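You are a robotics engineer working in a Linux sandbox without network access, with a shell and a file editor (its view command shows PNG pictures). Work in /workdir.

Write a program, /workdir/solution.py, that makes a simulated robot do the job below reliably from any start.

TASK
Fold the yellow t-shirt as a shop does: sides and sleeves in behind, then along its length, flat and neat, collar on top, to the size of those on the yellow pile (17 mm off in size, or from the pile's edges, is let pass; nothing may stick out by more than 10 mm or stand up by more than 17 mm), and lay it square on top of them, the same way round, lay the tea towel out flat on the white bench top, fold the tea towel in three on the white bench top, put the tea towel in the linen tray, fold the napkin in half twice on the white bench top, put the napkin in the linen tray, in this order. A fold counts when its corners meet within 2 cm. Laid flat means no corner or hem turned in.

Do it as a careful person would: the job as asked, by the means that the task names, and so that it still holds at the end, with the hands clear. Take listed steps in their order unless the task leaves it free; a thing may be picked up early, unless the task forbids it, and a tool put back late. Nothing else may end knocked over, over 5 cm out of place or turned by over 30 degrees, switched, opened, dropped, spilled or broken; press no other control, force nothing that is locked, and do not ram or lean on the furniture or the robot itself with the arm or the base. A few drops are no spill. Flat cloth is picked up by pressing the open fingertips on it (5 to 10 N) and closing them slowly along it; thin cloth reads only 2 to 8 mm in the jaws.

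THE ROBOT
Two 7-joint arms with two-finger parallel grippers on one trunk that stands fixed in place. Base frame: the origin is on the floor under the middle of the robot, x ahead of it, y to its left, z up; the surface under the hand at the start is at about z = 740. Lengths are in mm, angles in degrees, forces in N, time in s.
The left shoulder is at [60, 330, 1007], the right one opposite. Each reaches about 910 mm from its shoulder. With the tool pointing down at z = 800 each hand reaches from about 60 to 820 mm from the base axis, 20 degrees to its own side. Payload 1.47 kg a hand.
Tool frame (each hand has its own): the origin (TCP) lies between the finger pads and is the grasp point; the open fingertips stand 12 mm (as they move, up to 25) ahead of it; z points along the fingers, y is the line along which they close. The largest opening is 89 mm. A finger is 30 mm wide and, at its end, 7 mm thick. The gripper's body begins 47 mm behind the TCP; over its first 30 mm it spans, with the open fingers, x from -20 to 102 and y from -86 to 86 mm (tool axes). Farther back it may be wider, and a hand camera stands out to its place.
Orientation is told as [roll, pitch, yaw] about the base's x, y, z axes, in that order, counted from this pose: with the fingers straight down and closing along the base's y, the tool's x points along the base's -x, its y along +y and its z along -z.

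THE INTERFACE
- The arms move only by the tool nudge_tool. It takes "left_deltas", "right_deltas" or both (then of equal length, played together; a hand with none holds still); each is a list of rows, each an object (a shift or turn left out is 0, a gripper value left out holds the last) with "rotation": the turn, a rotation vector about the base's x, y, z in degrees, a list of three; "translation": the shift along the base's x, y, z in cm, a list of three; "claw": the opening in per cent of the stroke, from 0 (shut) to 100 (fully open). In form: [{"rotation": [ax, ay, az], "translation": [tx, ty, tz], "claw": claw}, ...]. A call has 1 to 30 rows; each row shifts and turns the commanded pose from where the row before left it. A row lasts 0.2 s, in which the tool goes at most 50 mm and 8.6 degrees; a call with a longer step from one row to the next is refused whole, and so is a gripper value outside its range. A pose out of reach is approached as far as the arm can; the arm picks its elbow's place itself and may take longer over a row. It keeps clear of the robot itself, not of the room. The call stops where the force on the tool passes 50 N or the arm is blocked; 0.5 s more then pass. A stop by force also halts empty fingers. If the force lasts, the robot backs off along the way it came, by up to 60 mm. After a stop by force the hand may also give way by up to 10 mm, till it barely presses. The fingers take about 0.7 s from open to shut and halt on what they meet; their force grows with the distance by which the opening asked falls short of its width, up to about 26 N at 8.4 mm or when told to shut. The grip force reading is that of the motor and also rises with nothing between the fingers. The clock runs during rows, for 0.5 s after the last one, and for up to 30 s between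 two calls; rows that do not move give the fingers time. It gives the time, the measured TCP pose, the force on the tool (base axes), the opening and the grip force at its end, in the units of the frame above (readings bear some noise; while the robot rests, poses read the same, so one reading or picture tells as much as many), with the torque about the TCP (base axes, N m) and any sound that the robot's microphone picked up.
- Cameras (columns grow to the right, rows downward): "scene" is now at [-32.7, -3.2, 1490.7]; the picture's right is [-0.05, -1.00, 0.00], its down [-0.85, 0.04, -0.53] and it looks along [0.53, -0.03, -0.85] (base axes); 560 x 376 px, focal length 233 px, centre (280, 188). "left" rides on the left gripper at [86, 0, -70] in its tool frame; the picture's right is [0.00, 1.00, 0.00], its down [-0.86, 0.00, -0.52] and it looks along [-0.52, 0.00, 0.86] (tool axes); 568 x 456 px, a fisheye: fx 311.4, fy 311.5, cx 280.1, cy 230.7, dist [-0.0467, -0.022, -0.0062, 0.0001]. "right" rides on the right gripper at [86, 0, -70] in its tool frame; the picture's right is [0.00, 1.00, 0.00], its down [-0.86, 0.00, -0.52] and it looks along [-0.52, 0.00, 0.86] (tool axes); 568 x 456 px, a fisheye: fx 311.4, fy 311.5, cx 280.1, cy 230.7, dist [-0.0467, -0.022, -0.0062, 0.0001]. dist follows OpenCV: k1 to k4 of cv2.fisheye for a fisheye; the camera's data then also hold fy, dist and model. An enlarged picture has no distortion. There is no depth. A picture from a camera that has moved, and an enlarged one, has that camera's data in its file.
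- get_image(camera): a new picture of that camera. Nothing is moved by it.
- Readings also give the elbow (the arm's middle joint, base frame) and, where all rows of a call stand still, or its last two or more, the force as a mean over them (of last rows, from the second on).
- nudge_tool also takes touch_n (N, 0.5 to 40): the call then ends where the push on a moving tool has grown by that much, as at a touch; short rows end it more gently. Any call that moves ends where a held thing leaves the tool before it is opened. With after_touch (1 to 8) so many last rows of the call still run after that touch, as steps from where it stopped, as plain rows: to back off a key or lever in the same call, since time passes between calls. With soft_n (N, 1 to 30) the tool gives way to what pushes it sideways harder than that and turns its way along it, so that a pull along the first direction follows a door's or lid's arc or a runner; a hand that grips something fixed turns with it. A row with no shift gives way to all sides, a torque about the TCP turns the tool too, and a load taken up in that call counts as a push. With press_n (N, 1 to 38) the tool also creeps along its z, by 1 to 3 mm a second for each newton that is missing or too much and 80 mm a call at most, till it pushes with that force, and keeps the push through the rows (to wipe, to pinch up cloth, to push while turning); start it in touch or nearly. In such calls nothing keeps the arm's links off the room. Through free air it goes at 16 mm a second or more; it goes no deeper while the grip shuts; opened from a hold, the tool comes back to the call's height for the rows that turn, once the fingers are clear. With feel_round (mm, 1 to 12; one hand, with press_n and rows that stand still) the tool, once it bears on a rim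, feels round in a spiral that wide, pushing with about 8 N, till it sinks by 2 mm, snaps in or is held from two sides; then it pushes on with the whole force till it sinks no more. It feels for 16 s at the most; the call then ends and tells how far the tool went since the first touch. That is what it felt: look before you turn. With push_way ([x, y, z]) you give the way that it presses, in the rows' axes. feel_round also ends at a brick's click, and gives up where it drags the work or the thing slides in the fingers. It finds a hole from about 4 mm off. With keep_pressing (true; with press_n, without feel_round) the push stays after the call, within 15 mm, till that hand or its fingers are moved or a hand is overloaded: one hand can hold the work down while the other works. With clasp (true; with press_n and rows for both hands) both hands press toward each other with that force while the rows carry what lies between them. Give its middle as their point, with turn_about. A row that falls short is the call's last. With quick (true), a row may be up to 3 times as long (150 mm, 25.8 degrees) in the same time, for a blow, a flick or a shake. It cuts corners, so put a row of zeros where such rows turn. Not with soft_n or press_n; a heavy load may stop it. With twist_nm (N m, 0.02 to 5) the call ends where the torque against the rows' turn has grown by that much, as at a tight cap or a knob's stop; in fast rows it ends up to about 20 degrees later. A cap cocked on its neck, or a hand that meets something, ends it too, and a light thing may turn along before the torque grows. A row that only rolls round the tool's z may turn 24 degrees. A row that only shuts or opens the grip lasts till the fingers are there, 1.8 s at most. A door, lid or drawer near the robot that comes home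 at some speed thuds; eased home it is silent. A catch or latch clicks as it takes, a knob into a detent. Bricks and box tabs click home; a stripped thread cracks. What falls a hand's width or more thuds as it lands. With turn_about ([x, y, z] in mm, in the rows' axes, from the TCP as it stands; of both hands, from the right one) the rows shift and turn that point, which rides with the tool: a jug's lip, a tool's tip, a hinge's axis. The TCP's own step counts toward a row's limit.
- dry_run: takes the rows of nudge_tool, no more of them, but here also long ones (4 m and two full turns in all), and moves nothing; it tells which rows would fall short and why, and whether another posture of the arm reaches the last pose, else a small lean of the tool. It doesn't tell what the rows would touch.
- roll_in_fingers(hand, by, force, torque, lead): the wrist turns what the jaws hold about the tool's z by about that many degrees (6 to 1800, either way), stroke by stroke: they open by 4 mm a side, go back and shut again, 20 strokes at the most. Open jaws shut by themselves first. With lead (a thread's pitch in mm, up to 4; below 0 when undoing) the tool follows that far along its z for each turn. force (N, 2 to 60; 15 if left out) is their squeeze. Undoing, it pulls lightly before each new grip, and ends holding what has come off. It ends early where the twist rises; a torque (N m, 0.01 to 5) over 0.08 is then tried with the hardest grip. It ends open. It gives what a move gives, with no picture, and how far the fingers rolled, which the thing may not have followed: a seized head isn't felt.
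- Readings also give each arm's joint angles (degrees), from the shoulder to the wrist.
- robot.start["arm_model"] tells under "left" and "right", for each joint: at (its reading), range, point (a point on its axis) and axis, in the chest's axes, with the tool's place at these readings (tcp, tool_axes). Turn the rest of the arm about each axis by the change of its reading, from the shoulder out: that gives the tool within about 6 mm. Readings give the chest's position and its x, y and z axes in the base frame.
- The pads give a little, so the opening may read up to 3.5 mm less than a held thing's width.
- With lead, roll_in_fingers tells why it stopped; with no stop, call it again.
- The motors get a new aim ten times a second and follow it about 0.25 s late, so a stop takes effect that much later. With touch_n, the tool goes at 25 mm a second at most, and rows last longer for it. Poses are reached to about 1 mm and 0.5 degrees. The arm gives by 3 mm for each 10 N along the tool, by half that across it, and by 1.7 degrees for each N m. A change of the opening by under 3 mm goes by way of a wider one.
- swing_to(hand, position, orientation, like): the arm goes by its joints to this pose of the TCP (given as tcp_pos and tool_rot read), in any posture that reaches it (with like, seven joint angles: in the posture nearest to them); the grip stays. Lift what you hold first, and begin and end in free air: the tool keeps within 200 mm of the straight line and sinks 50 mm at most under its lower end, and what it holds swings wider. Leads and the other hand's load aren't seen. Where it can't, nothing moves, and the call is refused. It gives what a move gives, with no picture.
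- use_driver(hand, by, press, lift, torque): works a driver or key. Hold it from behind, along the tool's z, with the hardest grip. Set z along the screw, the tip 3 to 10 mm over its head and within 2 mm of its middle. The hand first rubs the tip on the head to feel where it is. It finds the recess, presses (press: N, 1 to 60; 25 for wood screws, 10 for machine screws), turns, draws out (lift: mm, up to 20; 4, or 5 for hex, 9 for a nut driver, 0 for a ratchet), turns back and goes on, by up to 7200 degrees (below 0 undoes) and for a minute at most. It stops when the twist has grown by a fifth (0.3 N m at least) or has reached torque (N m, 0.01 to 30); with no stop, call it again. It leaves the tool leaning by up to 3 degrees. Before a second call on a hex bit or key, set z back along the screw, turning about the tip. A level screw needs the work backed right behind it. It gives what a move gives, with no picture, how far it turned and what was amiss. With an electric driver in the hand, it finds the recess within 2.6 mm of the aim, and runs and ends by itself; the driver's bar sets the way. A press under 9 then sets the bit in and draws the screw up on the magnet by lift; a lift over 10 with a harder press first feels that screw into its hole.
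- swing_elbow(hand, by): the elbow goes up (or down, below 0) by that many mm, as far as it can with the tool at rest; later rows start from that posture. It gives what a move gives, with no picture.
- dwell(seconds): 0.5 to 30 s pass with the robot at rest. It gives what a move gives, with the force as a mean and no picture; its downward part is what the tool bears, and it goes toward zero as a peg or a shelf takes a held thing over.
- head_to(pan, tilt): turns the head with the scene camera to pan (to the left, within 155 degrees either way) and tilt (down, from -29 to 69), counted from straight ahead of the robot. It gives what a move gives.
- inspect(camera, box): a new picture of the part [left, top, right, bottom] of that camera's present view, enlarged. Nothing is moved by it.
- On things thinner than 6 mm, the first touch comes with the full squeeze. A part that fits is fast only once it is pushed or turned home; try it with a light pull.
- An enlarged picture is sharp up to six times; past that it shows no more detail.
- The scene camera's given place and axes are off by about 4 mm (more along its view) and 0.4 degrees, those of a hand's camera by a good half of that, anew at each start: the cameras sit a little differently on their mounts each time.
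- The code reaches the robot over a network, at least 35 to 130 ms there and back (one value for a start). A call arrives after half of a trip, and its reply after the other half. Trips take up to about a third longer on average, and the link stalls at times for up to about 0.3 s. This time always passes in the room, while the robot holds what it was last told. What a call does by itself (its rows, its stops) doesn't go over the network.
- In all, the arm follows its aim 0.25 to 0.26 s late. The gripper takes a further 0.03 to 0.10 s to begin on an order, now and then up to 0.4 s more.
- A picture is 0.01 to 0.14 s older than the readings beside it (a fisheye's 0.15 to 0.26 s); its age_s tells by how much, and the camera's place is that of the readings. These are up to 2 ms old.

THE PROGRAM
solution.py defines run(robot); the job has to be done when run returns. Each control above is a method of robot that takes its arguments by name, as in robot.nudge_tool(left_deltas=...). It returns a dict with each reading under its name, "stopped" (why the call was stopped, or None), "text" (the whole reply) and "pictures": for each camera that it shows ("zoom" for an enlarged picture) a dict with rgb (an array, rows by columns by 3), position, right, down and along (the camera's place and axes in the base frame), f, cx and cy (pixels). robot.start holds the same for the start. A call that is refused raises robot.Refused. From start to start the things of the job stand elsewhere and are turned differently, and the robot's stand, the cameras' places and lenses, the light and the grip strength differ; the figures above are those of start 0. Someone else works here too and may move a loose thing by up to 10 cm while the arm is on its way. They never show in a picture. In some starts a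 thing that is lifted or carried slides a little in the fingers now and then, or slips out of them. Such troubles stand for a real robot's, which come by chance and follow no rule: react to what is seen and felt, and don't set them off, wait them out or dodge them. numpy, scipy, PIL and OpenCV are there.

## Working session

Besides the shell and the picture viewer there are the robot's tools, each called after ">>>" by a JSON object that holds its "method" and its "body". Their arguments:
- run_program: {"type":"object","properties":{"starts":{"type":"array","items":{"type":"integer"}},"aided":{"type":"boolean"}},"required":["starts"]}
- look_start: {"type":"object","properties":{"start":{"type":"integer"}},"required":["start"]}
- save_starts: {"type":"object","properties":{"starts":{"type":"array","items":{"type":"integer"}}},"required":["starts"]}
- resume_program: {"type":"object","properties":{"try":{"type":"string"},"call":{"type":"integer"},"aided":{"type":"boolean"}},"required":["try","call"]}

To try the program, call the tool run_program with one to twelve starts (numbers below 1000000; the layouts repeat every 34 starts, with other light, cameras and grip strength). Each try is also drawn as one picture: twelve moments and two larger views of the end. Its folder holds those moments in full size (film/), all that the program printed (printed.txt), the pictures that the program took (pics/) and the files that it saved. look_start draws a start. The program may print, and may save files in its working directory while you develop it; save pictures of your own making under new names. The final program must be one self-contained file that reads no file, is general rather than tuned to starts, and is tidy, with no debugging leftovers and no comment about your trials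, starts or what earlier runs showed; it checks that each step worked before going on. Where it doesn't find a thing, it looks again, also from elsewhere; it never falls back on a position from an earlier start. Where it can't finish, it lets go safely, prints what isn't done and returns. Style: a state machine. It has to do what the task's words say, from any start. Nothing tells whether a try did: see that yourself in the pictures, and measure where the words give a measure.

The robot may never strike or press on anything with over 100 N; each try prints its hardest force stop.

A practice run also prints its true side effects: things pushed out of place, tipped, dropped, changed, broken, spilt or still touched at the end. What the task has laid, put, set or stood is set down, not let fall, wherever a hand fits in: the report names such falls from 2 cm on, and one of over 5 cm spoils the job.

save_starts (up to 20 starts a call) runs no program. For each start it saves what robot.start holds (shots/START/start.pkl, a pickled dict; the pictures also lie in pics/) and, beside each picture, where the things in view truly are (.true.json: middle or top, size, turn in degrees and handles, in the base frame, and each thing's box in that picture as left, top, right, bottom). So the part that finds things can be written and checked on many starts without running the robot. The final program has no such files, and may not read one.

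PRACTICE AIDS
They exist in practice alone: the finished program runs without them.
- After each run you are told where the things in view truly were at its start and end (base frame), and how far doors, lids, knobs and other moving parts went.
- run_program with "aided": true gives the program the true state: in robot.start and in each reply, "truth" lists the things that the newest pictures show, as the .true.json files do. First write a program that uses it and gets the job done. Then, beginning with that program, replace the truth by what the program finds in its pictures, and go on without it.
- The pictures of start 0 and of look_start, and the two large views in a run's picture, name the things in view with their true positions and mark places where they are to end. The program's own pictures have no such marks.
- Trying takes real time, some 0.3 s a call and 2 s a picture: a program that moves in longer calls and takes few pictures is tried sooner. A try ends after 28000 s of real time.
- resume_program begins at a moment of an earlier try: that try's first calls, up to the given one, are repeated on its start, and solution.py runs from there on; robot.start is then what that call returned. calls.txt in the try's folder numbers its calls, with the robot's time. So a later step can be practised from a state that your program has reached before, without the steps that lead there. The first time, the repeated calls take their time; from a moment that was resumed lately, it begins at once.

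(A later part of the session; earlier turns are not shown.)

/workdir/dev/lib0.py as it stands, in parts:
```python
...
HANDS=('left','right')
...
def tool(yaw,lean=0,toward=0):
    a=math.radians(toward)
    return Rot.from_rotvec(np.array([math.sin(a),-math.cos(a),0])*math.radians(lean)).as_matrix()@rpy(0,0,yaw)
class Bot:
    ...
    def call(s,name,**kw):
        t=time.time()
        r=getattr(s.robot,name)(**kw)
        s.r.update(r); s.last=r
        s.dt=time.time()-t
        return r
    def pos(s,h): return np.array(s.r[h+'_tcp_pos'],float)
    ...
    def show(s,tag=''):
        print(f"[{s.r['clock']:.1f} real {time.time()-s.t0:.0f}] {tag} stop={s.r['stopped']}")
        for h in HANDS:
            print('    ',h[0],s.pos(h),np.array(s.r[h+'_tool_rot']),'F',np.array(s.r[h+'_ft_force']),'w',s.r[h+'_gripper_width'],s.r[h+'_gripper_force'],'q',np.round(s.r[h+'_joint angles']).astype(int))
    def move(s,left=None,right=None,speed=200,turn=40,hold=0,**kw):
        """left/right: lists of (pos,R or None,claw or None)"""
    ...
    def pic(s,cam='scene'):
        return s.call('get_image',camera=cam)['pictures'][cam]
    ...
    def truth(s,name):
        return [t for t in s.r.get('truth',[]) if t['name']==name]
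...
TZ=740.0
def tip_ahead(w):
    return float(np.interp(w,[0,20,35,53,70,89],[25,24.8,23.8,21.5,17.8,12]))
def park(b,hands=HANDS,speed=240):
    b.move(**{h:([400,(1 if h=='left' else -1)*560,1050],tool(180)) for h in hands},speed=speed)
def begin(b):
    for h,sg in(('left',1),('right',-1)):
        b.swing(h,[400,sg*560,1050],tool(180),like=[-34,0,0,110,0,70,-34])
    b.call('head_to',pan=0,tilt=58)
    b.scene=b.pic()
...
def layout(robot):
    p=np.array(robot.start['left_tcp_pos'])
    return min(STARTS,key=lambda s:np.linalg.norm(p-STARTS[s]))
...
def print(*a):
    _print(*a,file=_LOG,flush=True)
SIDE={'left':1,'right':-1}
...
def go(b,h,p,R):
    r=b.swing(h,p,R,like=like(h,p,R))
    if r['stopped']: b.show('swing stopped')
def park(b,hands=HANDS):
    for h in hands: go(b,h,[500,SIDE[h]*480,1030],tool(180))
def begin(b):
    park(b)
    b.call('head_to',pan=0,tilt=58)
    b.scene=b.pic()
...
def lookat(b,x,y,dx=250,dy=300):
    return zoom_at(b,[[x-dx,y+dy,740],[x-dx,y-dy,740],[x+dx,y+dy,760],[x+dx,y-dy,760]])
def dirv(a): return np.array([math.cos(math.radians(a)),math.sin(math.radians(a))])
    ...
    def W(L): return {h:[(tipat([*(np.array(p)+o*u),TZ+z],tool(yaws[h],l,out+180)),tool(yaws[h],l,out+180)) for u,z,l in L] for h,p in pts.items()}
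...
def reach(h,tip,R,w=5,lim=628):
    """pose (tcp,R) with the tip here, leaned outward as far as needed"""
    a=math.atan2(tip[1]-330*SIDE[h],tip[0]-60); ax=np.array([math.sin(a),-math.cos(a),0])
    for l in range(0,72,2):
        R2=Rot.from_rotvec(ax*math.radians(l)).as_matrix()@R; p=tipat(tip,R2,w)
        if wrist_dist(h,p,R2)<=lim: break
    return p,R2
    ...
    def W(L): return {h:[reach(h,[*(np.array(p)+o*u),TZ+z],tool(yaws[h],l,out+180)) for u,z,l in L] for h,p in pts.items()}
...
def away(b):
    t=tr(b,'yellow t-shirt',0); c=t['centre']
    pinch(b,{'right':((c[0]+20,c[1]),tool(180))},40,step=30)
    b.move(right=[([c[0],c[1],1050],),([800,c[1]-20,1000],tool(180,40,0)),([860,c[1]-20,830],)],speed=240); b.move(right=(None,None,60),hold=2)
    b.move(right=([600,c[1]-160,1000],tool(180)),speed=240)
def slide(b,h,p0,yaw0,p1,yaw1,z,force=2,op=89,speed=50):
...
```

View /workdir/view/a.png

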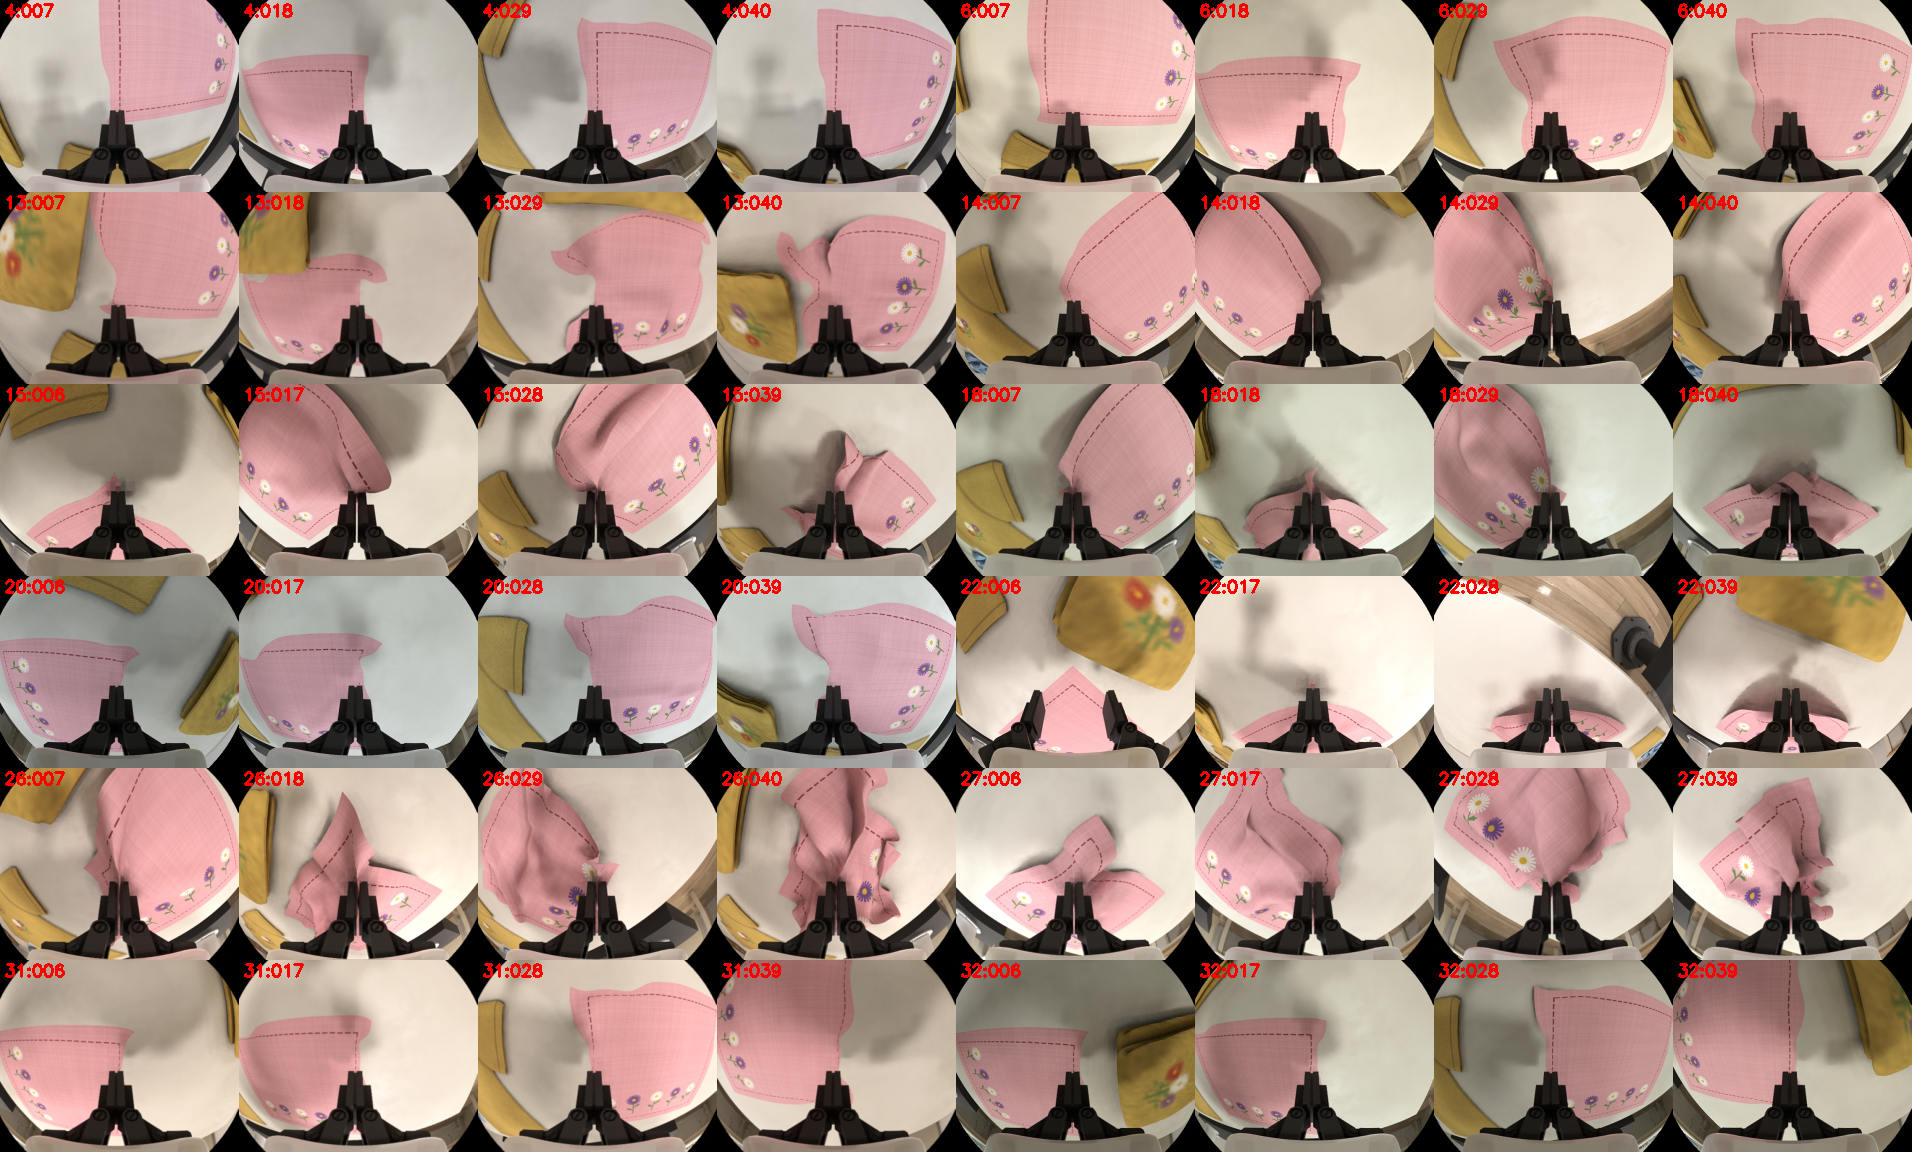

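```bash
cd /workdir
cat > dev/lib1.py <<'E'
def ang(v): return math.degrees(math.atan2(v[1],v[0]))
def wrap(a): return (a+180)%360-180
def best_yaw(h,p,psi,pref=None):
    c=180+ang(np.array(p)-[60,330*SIDE[h]]) if pref is None else pref
    return c+(psi+90-c+90)%180-90
def grip(b,G,op,thick=1,force=6,step=6,clear=4,swing=True,z0=TZ):
    """G hand->(xy,yaw)"""
    pct=op/.89; zc=z0+thick+tip_ahead(op)
    for h,(xy,y) in G.items():
        if swing: go(b,h,[*xy,zc+70],tool(y))
    if not swing: b.move(**{h:([*xy,zc+60],tool(y),pct) for h,(xy,y) in G.items()},speed=240)
    b.move(**{h:([*xy,zc+clear],tool(y),pct) for h,(xy,y) in G.items()},speed=130,hold=1)
    n=max(1,round(op/step))
    rows=[{'translation':[0,0,0]}]*(5+clear//3)+[{'claw':float(v),'translation':[0,0,-.01]} for v in np.linspace(pct,0,n+1)[1:]]+[{'translation':[0,0,0]}]*2
    r=b.call('nudge_tool',**{h+'_deltas':rows for h in G},press_n=force)
    print('grip',round(b.r['clock']),round(time.time()-b.t0),[(h,b.r[h+'_gripper_width'],b.r[h+'_gripper_force'],b.r[h+'_ft_force'][2],b.pos(h)[2]) for h in G],r['stopped'])
def path(b,W,**kw):
    """W list of {hand:(xy,z,yaw,lean,toward)}"""
    r=b.move(**{h:[reach(h,[*w[h][0],TZ+w[h][1]],tool(*w[h][2:])) for w in W] for h in W[0]},**kw)
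    if r['stopped']: b.show('path stopped')
def let_go(b,hands,back,op=30):
    b.move(**{h:(None,None,op/.89) for h in hands},hold=2)
    b.move(**{h:[(b.pos(h)+[*(back*.5),15],),(b.pos(h)+[*back,90],)] for h in hands},speed=150)
def corners(b,name,tag='',pic=True):
    if pic: b.pic()
    t=b.truth(name)[0]; c=np.array(t['own_corners'])
    print('##',tag,name,round(b.r['clock']),round(time.time()-b.t0),c.astype(int).tolist(),'top',t['top_z'],'open',t['lies_open'],'d01,12,23,30',[round(np.linalg.norm(c[i]-c[(i+1)%4])) for i in range(4)]); return c[:,:2]
def tray_pose(b):
    t=b.truth('tray')[0]; return np.array(t['top'][:2]),t['yaw']
E
cat > dev/e8.py <<'E'
def napkin(b,V,home,tray):
    c=corners(b,'napkin','start',0); m=c.mean(0); a=ang(c[3]-c[0])
    slide(b,'right',m,90+a,home,90,741,force=2,speed=60)
    park(b,['right']); c=corners(b,'napkin','slid'); m=c.mean(0); a=ang(c[3]-c[0]+c[2]-c[1])
    g=135-V['inset']; Y={h:180+SIDE[h]*V['v']*45 for h in HANDS}
    grip(b,{h:(m+dirv(a+90)*SIDE[h]*g,Y[h]+a) for h in HANDS},V['op'])
    Y2={h:(Y[h]+SIDE[h]*V['v']*45 if V['rot'] else Y[h]) for h in HANDS}
    def F(u,z,l=0,Y=Y2,g=g+V.get('pull',0)): return {h:(m+[-u,SIDE[h]*g],z,Y[h],l,0) for h in HANDS}
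    path(b,[F(0,30,Y=Y,g=g),F(-30,100),F(-70,165)],speed=130); lookat(b,*m,200,250); corners(b,'napkin','hang',0)
    path(b,[F(-60,140),F(-20,108),F(70,25,15),F(90,10,20)],speed=110)
    let_go(b,HANDS,np.array([-20,0])); park(b); lookat(b,*m,170,200); c=corners(b,'napkin','fold1')
    t=b.truth('napkin')[0]; e=c[[0,3]].mean(0)-c[[1,2]].mean(0); a=ang(e)-90; q=c.mean(0)-dirv(a)*V['u2']
    h='left'; grip(b,{h:(q,180+a)},V['op2'],thick=2,clear=12)
    def F(u,z,l=0): return {h:(q+dirv(a+90)*u,z,180+a,l,a-90)}
    path(b,[F(0,30),F(-30,100),F(-70,165)],speed=130); lookat(b,*m,200,250); corners(b,'napkin','hang2',0)
    path(b,[F(-60,140),F(-20,108),F(70,25,15),F(90,11,20)],speed=110)
    let_go(b,[h],dirv(a+90)*20); park(b,[h]); lookat(b,*m,170,200); c=corners(b,'napkin','fold2')
    o=np.array(b.truth('napkin')[0]['centre'][:2]); print('centre',o)
    mode=V['carry']; tc,ta=tray
    if mode=='mid': p,y,hang=o,180+a-45,60
    elif mode=='fold': p,y,hang=o+dirv(a+90)*30,180+a,90
    else: p,y,hang=c.mean(0)+dirv(a+135)*55,180+a+45,120
    grip(b,{h:(p,y)},V['op3'],thick=3,clear=15)
    path(b,[{h:(p,150,y)}],speed=130); lookat(b,*m,200,250); corners(b,'napkin','hang3',0)
    d=(p-o)/max(1,np.linalg.norm(p-o)); e=tc+p-o
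    path(b,[{h:(e-d*hang,150,y)},{h:(e-d*hang,hang+20,y)},{h:(e,18,y)}],speed=130)
    let_go(b,[h],d*10); park(b,[h]); lookat(b,*tc,170,200); corners(b,'napkin','tray')
def towel(b,V,home,tray):
    D,C,B,A=corners(b,'tea towel','start')
    yr=225; pa=A+[34,30]
    if V['t']=='diag':
        grip(b,{'right':(pa,yr),'left':(C+V['dc'],V['yc'])},50,clear=14)
        x=home[0]-60; y=home[1]
        path(b,[{'right':(pa+[20,-40],130,yr),'left':(C+[0,-50],130,V['yc'])},{'right':([x+170,y-160],300,180),'left':([x+170,y+170],300,180)}],speed=180)
        r=b.move(right=(b.pos('right')+[0,-90,0],),left=(b.pos('left')+[0,90,0],),touch_n=1.5); b.show('stretch'); b.pic()
        yl,yr_=b.pos('left')[1]-4,b.pos('right')[1]+4
        path(b,[{'right':([x+u,yr_],z,180),'left':([x+u,yl],z,180)} for u,z in((170,250),(-40,40),(-70,12))],speed=150)
        let_go(b,HANDS,np.array([-10,0]))
    else:
        grip(b,{'right':(pa,yr)},50,clear=8)
        path(b,[{'right':(pa+[20,0],130,yr)},{'right':([home[0]-30,150],V['z'],200)}],speed=180); b.pic()
        path(b,[{'right':([home[0]-30,-130],V['z']*.3,180)},{'right':([home[0]-30,-230+home[1]],12,180)}],speed=150)
        let_go(b,['right'],np.array([0,-10]))
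    park(b); lookat(b,*home,230,330); D,C,B,A=corners(b,'tea towel','spread')
    e=(B-A)/np.linalg.norm(B-A); n=np.array([e[1],-e[0]]); n=n if n@((A+B)/2-(C+D)/2)>0 else -n
    na=ang(n); goal=0 if abs(na)<90 else 180; turn=wrap(goal-na); print('normal',na,goal)
    P=[(A+(e-n)*33,ang(e-n)),(B+(-e-n)*33,ang(-e-n))]
    lf=dirv(na+90-goal); P.sort(key=lambda p:-p[0]@lf); mid=(P[0][0]+P[1][0])/2
    Y={h:best_yaw(h,p,psi,180-turn/2) for h,(p,psi) in zip(HANDS,P)}
    grip(b,{h:(p,Y[h]) for h,(p,psi) in zip(HANDS,P)},46,clear=8)
    half=np.linalg.norm(P[0][0]-P[1][0])/2; d=dirv(goal); ctr=np.array([home[0]+40,home[1]])
    def F(c,z,f=1,l=0,g=half): return {h:(c+dirv(90-turn*(1-f))*SIDE[h]*g,z,Y[h]+turn*f,l,goal+180) for h in HANDS}
    path(b,[F(mid,80,0),F(mid*.6+ctr*.4,280,.5),F(ctr-d*150,460)],speed=180,turn=35); b.pic(); corners(b,'tea towel','hang',0); b.show('hang')
    path(b,[F(ctr-d*200,420),F(ctr-d*150,350),F(ctr+d*130,50),F(ctr+d*180,10,g=half+4)],speed=150)
    let_go(b,HANDS,d*10); park(b); lookat(b,*ctr,260,240); c=corners(b,'tea towel','flat')
    far=sorted(c,key=lambda p:p[0]); N=np.array(sorted(far[:2],key=lambda p:-p[1])); Fa=np.array(sorted(far[2:],key=lambda p:-p[1]))
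    a=ang(Fa.sum(0)-N.sum(0)); Ln=np.linalg.norm(Fa.mean(0)-N.mean(0)); s=dirv(a+90); d=dirv(a)
    R={h:N[i]+(Fa[i]-N[i])*2/3-s*SIDE[h]*V['inset'] for i,h in enumerate(HANDS)}; Y={h:180+a+SIDE[h]*V['v']*45 for h in HANDS}
    grip(b,{h:(R[h],Y[h]) for h in HANDS},V['op'])
    Y2={h:(Y[h]+SIDE[h]*V['v']*45 if V['rot'] else Y[h]) for h in HANDS}; k=Ln/420
    def F(u,z,l=0,Y=Y2): return {h:(R[h]-d*u*k,z,Y[h],l,a) for h in HANDS}
    path(b,[F(5,30,Y=Y),F(50,80),F(140,95),F(220,55,10),F(265,12,20)],speed=110)
    let_go(b,HANDS,-d*20); park(b); lookat(b,*(N.mean(0)+d*70),150,200); c=corners(b,'tea towel','Z')
    o=N.mean(0)+d*Ln/6; tc,ta=tray; h='left'
    ax=dirv(ta); ax=ax if ax@(tc-[60,330])<0 else -ax
    sg=1 if ax@s>0 else -1; p=o+s*sg*V['e']; turn=wrap(ang(ax)-ang(s*sg)); y=best_yaw(h,p,a+90+V['ce'],180-turn/2+10)
    grip(b,{h:(p,y)},V['op3'],thick=2,clear=15); Lh=140+V['e']
    path(b,[{h:(p,40,y)},{h:(p-s*sg*60,Lh+50,y)}],speed=150); b.pic(); corners(b,'tea towel','hangT',0)
    path(b,[{h:(tc-ax*130,Lh+50,y+turn)},{h:(tc-ax*130,Lh,y+turn)}],speed=150); b.pic()
    path(b,[{h:(tc+ax*(V['e']-25),45,y+turn)},{h:(tc+ax*V['e'],20,y+turn)}],speed=120)
    let_go(b,[h],ax*5); park(b,[h]); lookat(b,*tc,200,220); corners(b,'tea towel','tray')
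def run(robot):
    b=Bot(robot); L=layout(robot); print('layout',L)
    K=['op','inset','v','rot','u2','op2','carry','op3','t','e','ce']
    V=dict(zip(K,{3:(44,32,1,0,67,44,'mid',50,'diag',100,0),
       5:(44,32,1,1,85,44,'fold',40,'diag',95,45),
       8:(44,32,-1,0,67,60,'corner',50,'drag',70,0),
       20:(44,32,-1,1,100,50,'fold',50,'drag',100,45),
       4:(32,28,1,1,67,32,'mid',70,'diag',60,90),
       13:(32,28,1,0,80,70,'corner',40,'drag',95,90),
       26:(56,38,1,1,75,50,'mid',40,'diag',90,0),
       31:(38,45,1,0,90,36,'fold',30,'drag',80,45)}[L]))
    V.update(dc=np.array({3:[-10,-12],5:[-25,-25],4:[-20,-12],26:[-15,-35]}.get(L,[0,0])),yc={3:135,5:225,4:135,26:180}.get(L,0),z={8:480,20:300,13:420,31:150}.get(L,0)); print(V)
    begin(b); bt=b.truth('white bench top')[0]['top']; home=np.array([max(bt[0]-140,430),bt[1]*.5]); tray=tray_pose(b)
    away(b); park(b,['right']); b.pic()
    napkin(b,V,home,tray); towel(b,V,home,tray); b.show('end')
E
cat dev/mk.sh; dev/mk.sh dev/lib0.py dev/lib1.py dev/e8.py
```

```text
#!/bin/bash
cd /workdir; cat "$@" > solution.py; python3 -m py_compile solution.py && echo built
built
```

>>> {"method": "run_program", "body": {"starts": [3,5,8,20,4,13,26,31], "aided": true}}

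```text
start 3: the program crashed; ended at 164 s after 73 calls; force stops 0; side effects: none; picture: runs/010_start3/film.png
truly, at the start (base frame, mm): yellow t-shirt middle [456.0, 20.0, 742.0], its own corners (two of the hem, then the upper outer ends) [[224.0, 187.0, 742.0], [225.0, -146.0, 742.0], [571.0, -232.0, 743.0], [571.0, 273.0, 743.0]], the middle of its top edge [659.0, 20.0, 742.0], 100% lying open; tea towel middle [357.0, 383.0, 758.0], its own corners [[300.0, 450.0, 741.0], [387.0, 518.0, 752.0], [407.0, 267.0, 741.0], [280.0, 255.0, 741.0]], 28% lying open; white bench top top [565.0, 20.0, 740.0], turned 90.0 degrees; tray top [746.0, 478.0, 745.0], turned 84.0 degrees; napkin middle [367.0, -411.0, 740.0], its own corners [[239.0, -269.0, 740.0], [226.0, -539.0, 740.0], [495.0, -552.0, 740.0], [509.0, -283.0, 740.0]], 100% lying open; folded yellow t-shirt middle [645.0, -354.0, 771.0], turned -90.0 degrees; folded yellow t-shirt middle [651.0, -348.0, 750.0], turned -93.0 degrees
truly, at the end (base frame, mm): yellow t-shirt middle [853.0, -14.0, 770.0], its own corners (two of the hem, then the upper outer ends) [[716.0, 48.0, 749.0], [703.0, -28.0, 747.0], [876.0, -68.0, 741.0], [836.0, 2.0, 741.0]], the middle of its top edge [839.0, 69.0, 771.0], 22% lying open; tea towel middle [443.0, 508.0, 751.0], its own corners [[508.0, 727.0, 742.0], [288.0, 598.0, 741.0], [467.0, 335.0, 741.0], [309.0, 402.0, 741.0]], 50% lying open; white bench top top [565.0, 20.0, 740.0], turned 90.0 degrees; tray top [746.0, 478.0, 745.0], turned 84.0 degrees; napkin middle [743.0, 485.0, 752.0], its own corners [[763.0, 412.0, 759.0], [742.0, 487.0, 756.0], [743.0, 407.0, 752.0], [749.0, 444.0, 745.0]], 12% lying open; folded yellow t-shirt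 middle [645.0, -354.0, 771.0], turned -90.0 degrees; folded yellow t-shirt middle [651.0, -348.0, 750.0], turned -93.0 degrees; linen tray middle [746.0, 478.0, 755.0], turned 84.0 degrees
Traceback (most recent call last):
  File "solution.py", line 328, in run
    napkin(b,V,home,tray); towel(b,V,home,tray); b.show('end')
                           ~~~~~^^^^^^^^^^^^^^^
  File "solution.py", line 292, in towel
    grip(b,{h:(p,Y[h]) for h,(p,psi) in zip(HANDS,P)},46,clear=8)
    ~~~~^^^^^^^^^^^^^^^^^^^^^^^^^^^^^^^^^^^^^^^^^^^^^^^^^^^^^^^^^
  File "solution.py", line 223, in grip
    if swing: go(b,h,[*xy,zc+70],tool(y))
              ~~^^^^^^^^^^^^^^^^^^^^^^^^^
  File "solution.py", line 114, in go
    r=b.swing(h,p,R,like=like(h,p,R))
  File "solution.py", line 59, in swing
    return s.call('swing_to',hand=h,position=[float(v) for v in p],orientation=to_rpy(R).tolist(),**kw)
           ~~~~~~^^^^^^^^^^^^^^^^^^^^^^^^^^^^^^^^^^^^^^^^^^^^^^^^^^^^^^^^^^^^^^^^^^^^^^^^^^^^^^^^^^^^^^
  File "solution.py", line 17, in call
    r=getattr(s.robot,name)(**kw)
Refused: it found no way there; nothing moved

start 5: the program crashed; ended at 176 s after 73 calls; force stops 0; side effects: none; picture: runs/010_start5/film.png
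truly, at the start (base frame, mm): yellow t-shirt middle [456.0, 20.0, 742.0], its own corners (two of the hem, then the upper outer ends) [[224.0, 187.0, 742.0], [225.0, -146.0, 742.0], [571.0, -232.0, 743.0], [571.0, 273.0, 743.0]], the middle of its top edge [659.0, 20.0, 742.0], 100% lying open; tea towel middle [357.0, 383.0, 758.0], its own corners [[300.0, 450.0, 741.0], [387.0, 518.0, 752.0], [407.0, 267.0, 741.0], [280.0, 255.0, 741.0]], 28% lying open; white bench top top [565.0, 20.0, 740.0], turned 90.0 degrees; tray top [640.0, 499.0, 745.0], turned 96.0 degrees; napkin middle [375.0, -413.0, 740.0], its own corners [[243.0, -275.0, 740.0], [238.0, -545.0, 740.0], [508.0, -550.0, 740.0], [513.0, -280.0, 740.0]], 100% lying open; linen tray middle [640.0, 499.0, 755.0], turned 96.0 degrees; folded yellow t-shirt middle [794.0, -233.0, 771.0], turned -95.0 degrees
truly, at the end (base frame, mm): yellow t-shirt middle [851.0, -14.0, 772.0], its own corners (two of the hem, then the upper outer ends) [[706.0, 37.0, 743.0], [695.0, -10.0, 742.0], [835.0, -55.0, 741.0], [846.0, 42.0, 741.0]], the middle of its top edge [873.0, 27.0, 758.0], 21% lying open; tea towel middle [366.0, 522.0, 756.0], its own corners [[260.0, 654.0, 741.0], [344.0, 598.0, 769.0], [469.0, 416.0, 741.0], [322.0, 484.0, 741.0]], 27% lying open; white bench top top [565.0, 20.0, 740.0], turned 90.0 degrees; tray top [640.0, 499.0, 745.0], turned 96.0 degrees; napkin middle [414.0, 16.0, 740.0], its own corners [[319.0, 127.0, 740.0], [292.0, -70.0, 740.0], [520.0, -117.0, 740.0], [501.0, 145.0, 740.0]], 69% lying open; linen tray middle [640.0, 499.0, 755.0], turned 96.0 degrees
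Traceback (most recent call last):
  File "solution.py", line 328, in run
    napkin(b,V,home,tray); towel(b,V,home,tray); b.show('end')
                           ~~~~~^^^^^^^^^^^^^^^
  File "solution.py", line 292, in towel
    grip(b,{h:(p,Y[h]) for h,(p,psi) in zip(HANDS,P)},46,clear=8)
    ~~~~^^^^^^^^^^^^^^^^^^^^^^^^^^^^^^^^^^^^^^^^^^^^^^^^^^^^^^^^^
  File "solution.py", line 223, in grip
    if swing: go(b,h,[*xy,zc+70],tool(y))
              ~~^^^^^^^^^^^^^^^^^^^^^^^^^
  File "solution.py", line 114, in go
    r=b.swing(h,p,R,like=like(h,p,R))
  File "solution.py", line 59, in swing
    return s.call('swing_to',hand=h,position=[float(v) for v in p],orientation=to_rpy(R).tolist(),**kw)
           ~~~~~~^^^^^^^^^^^^^^^^^^^^^^^^^^^^^^^^^^^^^^^^^^^^^^^^^^^^^^^^^^^^^^^^^^^^^^^^^^^^^^^^^^^^^^
  File "solution.py", line 17, in call
    r=getattr(s.robot,name)(**kw)
Refused: it found no way there; nothing moved

start 8: the program ran to its end; ended at 238 s after 107 calls; force stops 0; side effects: none; picture: runs/010_start8/film.png
truly, at the start (base frame, mm): yellow t-shirt middle [456.0, 20.0, 742.0], its own corners (two of the hem, then the upper outer ends) [[225.0, 187.0, 742.0], [225.0, -146.0, 742.0], [571.0, -232.0, 743.0], [571.0, 272.0, 743.0]], the middle of its top edge [659.0, 20.0, 742.0], 100% lying open; tea towel middle [357.0, 383.0, 758.0], its own corners [[300.0, 450.0, 741.0], [388.0, 518.0, 752.0], [407.0, 267.0, 741.0], [280.0, 255.0, 741.0]], 28% lying open; white bench top top [565.0, 20.0, 740.0], turned 90.0 degrees; tray top [697.0, 553.0, 745.0], turned 104.0 degrees; napkin middle [368.0, -408.0, 740.0], its own corners [[250.0, -258.0, 740.0], [218.0, -526.0, 740.0], [486.0, -558.0, 740.0], [518.0, -290.0, 740.0]],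 100% lying open; folded yellow t-shirt middle [650.0, -355.0, 771.0], turned -87.0 degrees; folded yellow t-shirt middle [656.0, -348.0, 750.0], turned -89.0 degrees
truly, at the end (base frame, mm): yellow t-shirt middle [847.0, -11.0, 772.0], its own corners (two of the hem, then the upper outer ends) [[698.0, 43.0, 749.0], [688.0, -19.0, 742.0], [849.0, -72.0, 741.0], [819.0, 50.0, 741.0]], the middle of its top edge [864.0, 42.0, 760.0], 23% lying open; tea towel middle [631.0, 591.0, 769.0], its own corners [[573.0, 505.0, 741.0], [665.0, 687.0, 778.0], [670.0, 629.0, 774.0], [494.0, 587.0, 741.0]], 25% lying open; white bench top top [565.0, 20.0, 740.0], turned 90.0 degrees; tray top [697.0, 553.0, 745.0], turned 104.0 degrees; napkin middle [717.0, 545.0, 752.0], its own corners [[638.0, 522.0, 749.0], [720.0, 561.0, 746.0], [684.0, 441.0, 767.0], [736.0, 587.0, 771.0]], 25% lying open; folded yellow t-shirt middle [650.0, -355.0, 771.0], turned -87.0 degrees; folded yellow t-shirt middle [656.0, -348.0, 750.0], turned -89.0 degrees; linen tray middle [697.0, 553.0, 755.0], turned 104.0 degrees

start 20: the program crashed; ended at 159 s after 71 calls; force stops 0; side effects: none; picture: runs/010_start20/film.png
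truly, at the start (base frame, mm): yellow t-shirt middle [506.0, 20.0, 742.0], its own corners (two of the hem, then the upper outer ends) [[274.0, 187.0, 742.0], [275.0, -146.0, 742.0], [621.0, -232.0, 743.0], [621.0, 273.0, 743.0]], the middle of its top edge [709.0, 20.0, 742.0], 100% lying open; tea towel middle [407.0, 383.0, 758.0], its own corners [[350.0, 450.0, 741.0], [437.0, 518.0, 752.0], [457.0, 267.0, 741.0], [330.0, 255.0, 741.0]], 28% lying open; white bench top top [615.0, 20.0, 740.0], turned 90.0 degrees; tray top [659.0, 493.0, 745.0], turned 97.0 degrees; napkin middle [456.0, -398.0, 740.0], its own corners [[331.0, -254.0, 740.0], [312.0, -523.0, 740.0], [581.0, -542.0, 740.0], [600.0, -273.0, 740.0]], 100% lying open
truly, at the end (base frame, mm): yellow t-shirt middle [850.0, -2.0, 774.0], its own corners (two of the hem, then the upper outer ends) [[710.0, 33.0, 742.0], [710.0, -66.0, 742.0], [858.0, -45.0, 741.0], [824.0, 44.0, 741.0]], the middle of its top edge [896.0, -41.0, 755.0], 20% lying open; tea towel middle [421.0, 2.0, 754.0], its own corners [[386.0, 126.0, 741.0], [441.0, 200.0, 747.0], [462.0, -55.0, 741.0], [431.0, -248.0, 757.0]], 36% lying open; white bench top top [615.0, 20.0, 740.0], turned 90.0 degrees; tray top [659.0, 493.0, 745.0], turned 97.0 degrees; napkin middle [482.0, -22.0, 743.0], its own corners [[345.0, 30.0, 750.0], [411.0, -140.0, 740.0], [622.0, -96.0, 755.0], [523.0, 40.0, 797.0]], 55% lying open; folded yellow t-shirt middle [806.0, -363.0, 771.0], turned -111.0 degrees; folded yellow t-shirt middle [814.0, -359.0, 750.0], turned -114.0 degrees
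Traceback (most recent call last):
  File "solution.py", line 328, in run
    napkin(b,V,home,tray); towel(b,V,home,tray); b.show('end')
                           ~~~~~^^^^^^^^^^^^^^^
  File "solution.py", line 292, in towel
    grip(b,{h:(p,Y[h]) for h,(p,psi) in zip(HANDS,P)},46,clear=8)
    ~~~~^^^^^^^^^^^^^^^^^^^^^^^^^^^^^^^^^^^^^^^^^^^^^^^^^^^^^^^^^
  File "solution.py", line 223, in grip
    if swing: go(b,h,[*xy,zc+70],tool(y))
              ~~^^^^^^^^^^^^^^^^^^^^^^^^^
  File "solution.py", line 114, in go
    r=b.swing(h,p,R,like=like(h,p,R))
  File "solution.py", line 59, in swing
    return s.call('swing_to',hand=h,position=[float(v) for v in p],orientation=to_rpy(R).tolist(),**kw)
           ~~~~~~^^^^^^^^^^^^^^^^^^^^^^^^^^^^^^^^^^^^^^^^^^^^^^^^^^^^^^^^^^^^^^^^^^^^^^^^^^^^^^^^^^^^^^
  File "solution.py", line 17, in call
    r=getattr(s.robot,name)(**kw)
Refused: it found no way there; nothing moved

start 4: the program crashed; ended at 162 s after 73 calls; force stops 0; side effects: none; picture: runs/010_start4/film.png
truly, at the start (base frame, mm): yellow t-shirt middle [506.0, -30.0, 742.0], its own corners (two of the hem, then the upper outer ends) [[275.0, 137.0, 742.0], [275.0, -196.0, 742.0], [621.0, -282.0, 743.0], [621.0, 223.0, 743.0]], the middle of its top edge [709.0, -30.0, 742.0], 100% lying open; tea towel middle [407.0, 333.0, 758.0], its own corners [[350.0, 400.0, 741.0], [437.0, 468.0, 752.0], [457.0, 217.0, 741.0], [330.0, 205.0, 741.0]], 28% lying open; white bench top top [615.0, -30.0, 740.0], turned 90.0 degrees; tray top [683.0, 450.0, 745.0], turned -74.0 degrees; napkin middle [413.0, -451.0, 740.0], its own corners [[283.0, -311.0, 740.0], [273.0, -581.0, 740.0], [543.0, -591.0, 740.0], [553.0, -321.0, 740.0]], 100%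 lying open; folded yellow t-shirt middle [828.0, -337.0, 771.0], turned -99.0 degrees; folded yellow t-shirt middle [834.0, -332.0, 750.0], turned -101.0 degrees
truly, at the end (base frame, mm): yellow t-shirt middle [851.0, -63.0, 769.0], its own corners (two of the hem, then the upper outer ends) [[710.0, 3.0, 744.0], [702.0, -46.0, 742.0], [850.0, -113.0, 741.0], [819.0, -37.0, 741.0]], the middle of its top edge [914.0, 9.0, 748.0], 21% lying open; tea towel middle [481.0, 464.0, 756.0], its own corners [[496.0, 572.0, 741.0], [356.0, 521.0, 741.0], [539.0, 326.0, 741.0], [397.0, 421.0, 741.0]], 30% lying open; white bench top top [615.0, -30.0, 740.0], turned 90.0 degrees; tray top [683.0, 450.0, 745.0], turned -74.0 degrees; napkin middle [685.0, 447.0, 753.0], its own corners [[670.0, 462.0, 745.0], [669.0, 468.0, 746.0], [712.0, 339.0, 749.0], [769.0, 508.0, 746.0]], 22% lying open; linen tray middle [683.0, 450.0, 755.0], turned -74.0 degrees; folded yellow t-shirt middle [828.0, -337.0, 771.0], turned -99.0 degrees
Traceback (most recent call last):
  File "solution.py", line 328, in run
    napkin(b,V,home,tray); towel(b,V,home,tray); b.show('end')
                           ~~~~~^^^^^^^^^^^^^^^
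  File "solution.py", line 292, in towel
    grip(b,{h:(p,Y[h]) for h,(p,psi) in zip(HANDS,P)},46,clear=8)
    ~~~~^^^^^^^^^^^^^^^^^^^^^^^^^^^^^^^^^^^^^^^^^^^^^^^^^^^^^^^^^
  File "solution.py", line 223, in grip
    if swing: go(b,h,[*xy,zc+70],tool(y))
              ~~^^^^^^^^^^^^^^^^^^^^^^^^^
  File "solution.py", line 114, in go
    r=b.swing(h,p,R,like=like(h,p,R))
  File "solution.py", line 59, in swing
    return s.call('swing_to',hand=h,position=[float(v) for v in p],orientation=to_rpy(R).tolist(),**kw)
           ~~~~~~^^^^^^^^^^^^^^^^^^^^^^^^^^^^^^^^^^^^^^^^^^^^^^^^^^^^^^^^^^^^^^^^^^^^^^^^^^^^^^^^^^^^^^
  File "solution.py", line 17, in call
    r=getattr(s.robot,name)(**kw)
Refused: it found no way there; nothing moved

start 13: the program crashed; ended at 153 s after 72 calls; force stops 0; side effects: none; picture: runs/010_start13/film.png
truly, at the start (base frame, mm): yellow t-shirt middle [506.0, -30.0, 742.0], its own corners (two of the hem, then the upper outer ends) [[275.0, 137.0, 742.0], [275.0, -196.0, 742.0], [621.0, -282.0, 743.0], [621.0, 222.0, 743.0]], the middle of its top edge [709.0, -30.0, 742.0], 100% lying open; tea towel middle [407.0, 333.0, 758.0], its own corners [[350.0, 400.0, 741.0], [438.0, 468.0, 752.0], [457.0, 217.0, 741.0], [330.0, 205.0, 741.0]], 28% lying open; white bench top top [615.0, -30.0, 740.0], turned 90.0 degrees; tray top [708.0, 449.0, 745.0], turned -87.0 degrees; napkin middle [435.0, -479.0, 740.0], its own corners [[286.0, -359.0, 740.0], [315.0, -628.0, 740.0], [584.0, -599.0, 740.0], [555.0, -330.0, 740.0]], 100% lying open
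truly, at the end (base frame, mm): yellow t-shirt middle [849.0, -57.0, 768.0], its own corners (two of the hem, then the upper outer ends) [[707.0, -14.0, 746.0], [700.0, -61.0, 742.0], [843.0, -96.0, 741.0], [822.0, -11.0, 743.0]], the middle of its top edge [915.0, -109.0, 759.0], 20% lying open; tea towel middle [408.0, 330.0, 758.0], its own corners [[350.0, 400.0, 741.0], [438.0, 468.0, 752.0], [457.0, 217.0, 741.0], [323.0, 205.0, 741.0]], 29% lying open; white bench top top [615.0, -30.0, 740.0], turned 90.0 degrees; napkin middle [724.0, 455.0, 766.0], its own corners [[700.0, 425.0, 745.0], [731.0, 464.0, 746.0], [638.0, 445.0, 745.0], [745.0, 355.0, 745.0]], 20% lying open; folded yellow t-shirt middle [685.0, -450.0, 771.0], turned -93.0 degrees; folded yellow t-shirt middle [691.0, -444.0, 750.0], turned -95.0 degrees; linen tray middle [708.0, 449.0, 755.0], turned -87.0 degrees
Traceback (most recent call last):
  File "solution.py", line 328, in run
    napkin(b,V,home,tray); towel(b,V,home,tray); b.show('end')
                           ~~~~~^^^^^^^^^^^^^^^
  File "solution.py", line 292, in towel
    grip(b,{h:(p,Y[h]) for h,(p,psi) in zip(HANDS,P)},46,clear=8)
    ~~~~^^^^^^^^^^^^^^^^^^^^^^^^^^^^^^^^^^^^^^^^^^^^^^^^^^^^^^^^^
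  File "solution.py", line 223, in grip
    if swing: go(b,h,[*xy,zc+70],tool(y))
              ~~^^^^^^^^^^^^^^^^^^^^^^^^^
  File "solution.py", line 114, in go
    r=b.swing(h,p,R,like=like(h,p,R))
  File "solution.py", line 59, in swing
    return s.call('swing_to',hand=h,position=[float(v) for v in p],orientation=to_rpy(R).tolist(),**kw)
           ~~~~~~^^^^^^^^^^^^^^^^^^^^^^^^^^^^^^^^^^^^^^^^^^^^^^^^^^^^^^^^^^^^^^^^^^^^^^^^^^^^^^^^^^^^^^
  File "solution.py", line 17, in call
    r=getattr(s.robot,name)(**kw)
Refused: it found no way there; nothing moved

start 26: the program crashed; ended at 166 s after 74 calls; force stops 0; side effects: none; picture: runs/010_start26/film.png
truly, at the start (base frame, mm): yellow t-shirt middle [506.0, 20.0, 742.0], its own corners (two of the hem, then the upper outer ends) [[274.0, 187.0, 742.0], [275.0, -146.0, 742.0], [621.0, -232.0, 743.0], [621.0, 273.0, 743.0]], the middle of its top edge [709.0, 20.0, 742.0], 100% lying open; tea towel middle [407.0, 383.0, 758.0], its own corners [[350.0, 450.0, 741.0], [437.0, 518.0, 752.0], [457.0, 267.0, 741.0], [330.0, 255.0, 741.0]], 28% lying open; white bench top top [615.0, 20.0, 740.0], turned 90.0 degrees; tray top [775.0, 597.0, 745.0], turned -149.0 degrees; napkin middle [414.0, -415.0, 740.0], its own corners [[288.0, -271.0, 740.0], [271.0, -541.0, 740.0], [540.0, -558.0, 740.0], [558.0, -289.0, 740.0]], 100% lying open
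truly, at the end (base frame, mm): yellow t-shirt middle [849.0, -15.0, 772.0], its own corners (two of the hem, then the upper outer ends) [[718.0, 49.0, 742.0], [704.0, -17.0, 742.0], [840.0, -65.0, 742.0], [859.0, 46.0, 741.0]], the middle of its top edge [892.0, 48.0, 763.0], 22% lying open; tea towel middle [347.0, 46.0, 751.0], its own corners [[399.0, 176.0, 741.0], [330.0, 241.0, 741.0], [477.0, -54.0, 741.0], [338.0, -166.0, 787.0]], 45% lying open; white bench top top [615.0, 20.0, 740.0], turned 90.0 degrees; tray top [775.0, 597.0, 745.0], turned -149.0 degrees; napkin middle [766.0, 594.0, 754.0], its own corners [[753.0, 557.0, 745.0], [735.0, 645.0, 745.0], [789.0, 567.0, 759.0], [783.0, 562.0, 745.0]], 14% lying open; folded yellow t-shirt middle [696.0, -411.0, 771.0], turned -75.0 degrees; folded yellow t-shirt middle [700.0, -404.0, 750.0], turned -78.0 degrees
Traceback (most recent call last):
  File "solution.py", line 328, in run
    napkin(b,V,home,tray); towel(b,V,home,tray); b.show('end')
                           ~~~~~^^^^^^^^^^^^^^^
  File "solution.py", line 292, in towel
    grip(b,{h:(p,Y[h]) for h,(p,psi) in zip(HANDS,P)},46,clear=8)
    ~~~~^^^^^^^^^^^^^^^^^^^^^^^^^^^^^^^^^^^^^^^^^^^^^^^^^^^^^^^^^
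  File "solution.py", line 223, in grip
    if swing: go(b,h,[*xy,zc+70],tool(y))
              ~~^^^^^^^^^^^^^^^^^^^^^^^^^
  File "solution.py", line 114, in go
    r=b.swing(h,p,R,like=like(h,p,R))
  File "solution.py", line 59, in swing
    return s.call('swing_to',hand=h,position=[float(v) for v in p],orientation=to_rpy(R).tolist(),**kw)
           ~~~~~~^^^^^^^^^^^^^^^^^^^^^^^^^^^^^^^^^^^^^^^^^^^^^^^^^^^^^^^^^^^^^^^^^^^^^^^^^^^^^^^^^^^^^^
  File "solution.py", line 17, in call
    r=getattr(s.robot,name)(**kw)
Refused: it found no way there; nothing moved

start 31: the program crashed; ended at 115 s after 58 calls; force stops 0; side effects: none; picture: runs/010_start31/film.png
truly, at the start (base frame, mm): yellow t-shirt middle [556.0, 70.0, 742.0], its own corners (two of the hem, then the upper outer ends) [[324.0, 237.0, 742.0], [325.0, -96.0, 742.0], [671.0, -182.0, 743.0], [671.0, 323.0, 743.0]], the middle of its top edge [759.0, 70.0, 742.0], 100% lying open; tea towel middle [457.0, 433.0, 758.0], its own corners [[400.0, 500.0, 741.0], [487.0, 568.0, 752.0], [507.0, 317.0, 741.0], [380.0, 305.0, 741.0]], 28% lying open; white bench top top [665.0, 70.0, 740.0], turned 90.0 degrees; tray top [713.0, 528.0, 745.0], turned -99.0 degrees; napkin middle [474.0, -366.0, 740.0], its own corners [[374.0, -203.0, 740.0], [311.0, -466.0, 740.0], [574.0, -529.0, 740.0], [637.0, -266.0, 740.0]], 100% lying open; linen tray middle [713.0, 528.0, 755.0], turned -99.0 degrees
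truly, at the end (base frame, mm): yellow t-shirt middle [834.0, 33.0, 769.0], its own corners (two of the hem, then the upper outer ends) [[710.0, 91.0, 742.0], [707.0, 18.0, 742.0], [838.0, -1.0, 741.0], [863.0, 116.0, 741.0]], the middle of its top edge [870.0, -12.0, 744.0], 22% lying open; tea towel middle [457.0, 433.0, 758.0], its own corners [[400.0, 500.0, 741.0], [487.0, 568.0, 752.0], [507.0, 317.0, 741.0], [380.0, 305.0, 741.0]], 28% lying open; white bench top top [665.0, 70.0, 740.0], turned 90.0 degrees; tray top [713.0, 528.0, 745.0], turned -99.0 degrees; napkin middle [705.0, 522.0, 757.0], its own corners [[692.0, 490.0, 754.0], [703.0, 505.0, 745.0], [733.0, 408.0, 746.0], [730.0, 543.0, 746.0]], 24% lying open; linen tray middle [713.0, 528.0, 755.0], turned -99.0 degrees
Traceback (most recent call last):
  File "solution.py", line 328, in run
    napkin(b,V,home,tray); towel(b,V,home,tray); b.show('end')
                           ~~~~~^^^^^^^^^^^^^^^
  File "solution.py", line 282, in towel
    grip(b,{'right':(pa,yr)},50,clear=8)
    ~~~~^^^^^^^^^^^^^^^^^^^^^^^^^^^^^^^^
  File "solution.py", line 223, in grip
    if swing: go(b,h,[*xy,zc+70],tool(y))
              ~~^^^^^^^^^^^^^^^^^^^^^^^^^
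  File "solution.py", line 114, in go
    r=b.swing(h,p,R,like=like(h,p,R))
  File "solution.py", line 59, in swing
    return s.call('swing_to',hand=h,position=[float(v) for v in p],orientation=to_rpy(R).tolist(),**kw)
           ~~~~~~^^^^^^^^^^^^^^^^^^^^^^^^^^^^^^^^^^^^^^^^^^^^^^^^^^^^^^^^^^^^^^^^^^^^^^^^^^^^^^^^^^^^^^
  File "solution.py", line 17, in call
    r=getattr(s.robot,name)(**kw)
Refused: it found no way there; nothing moved
```

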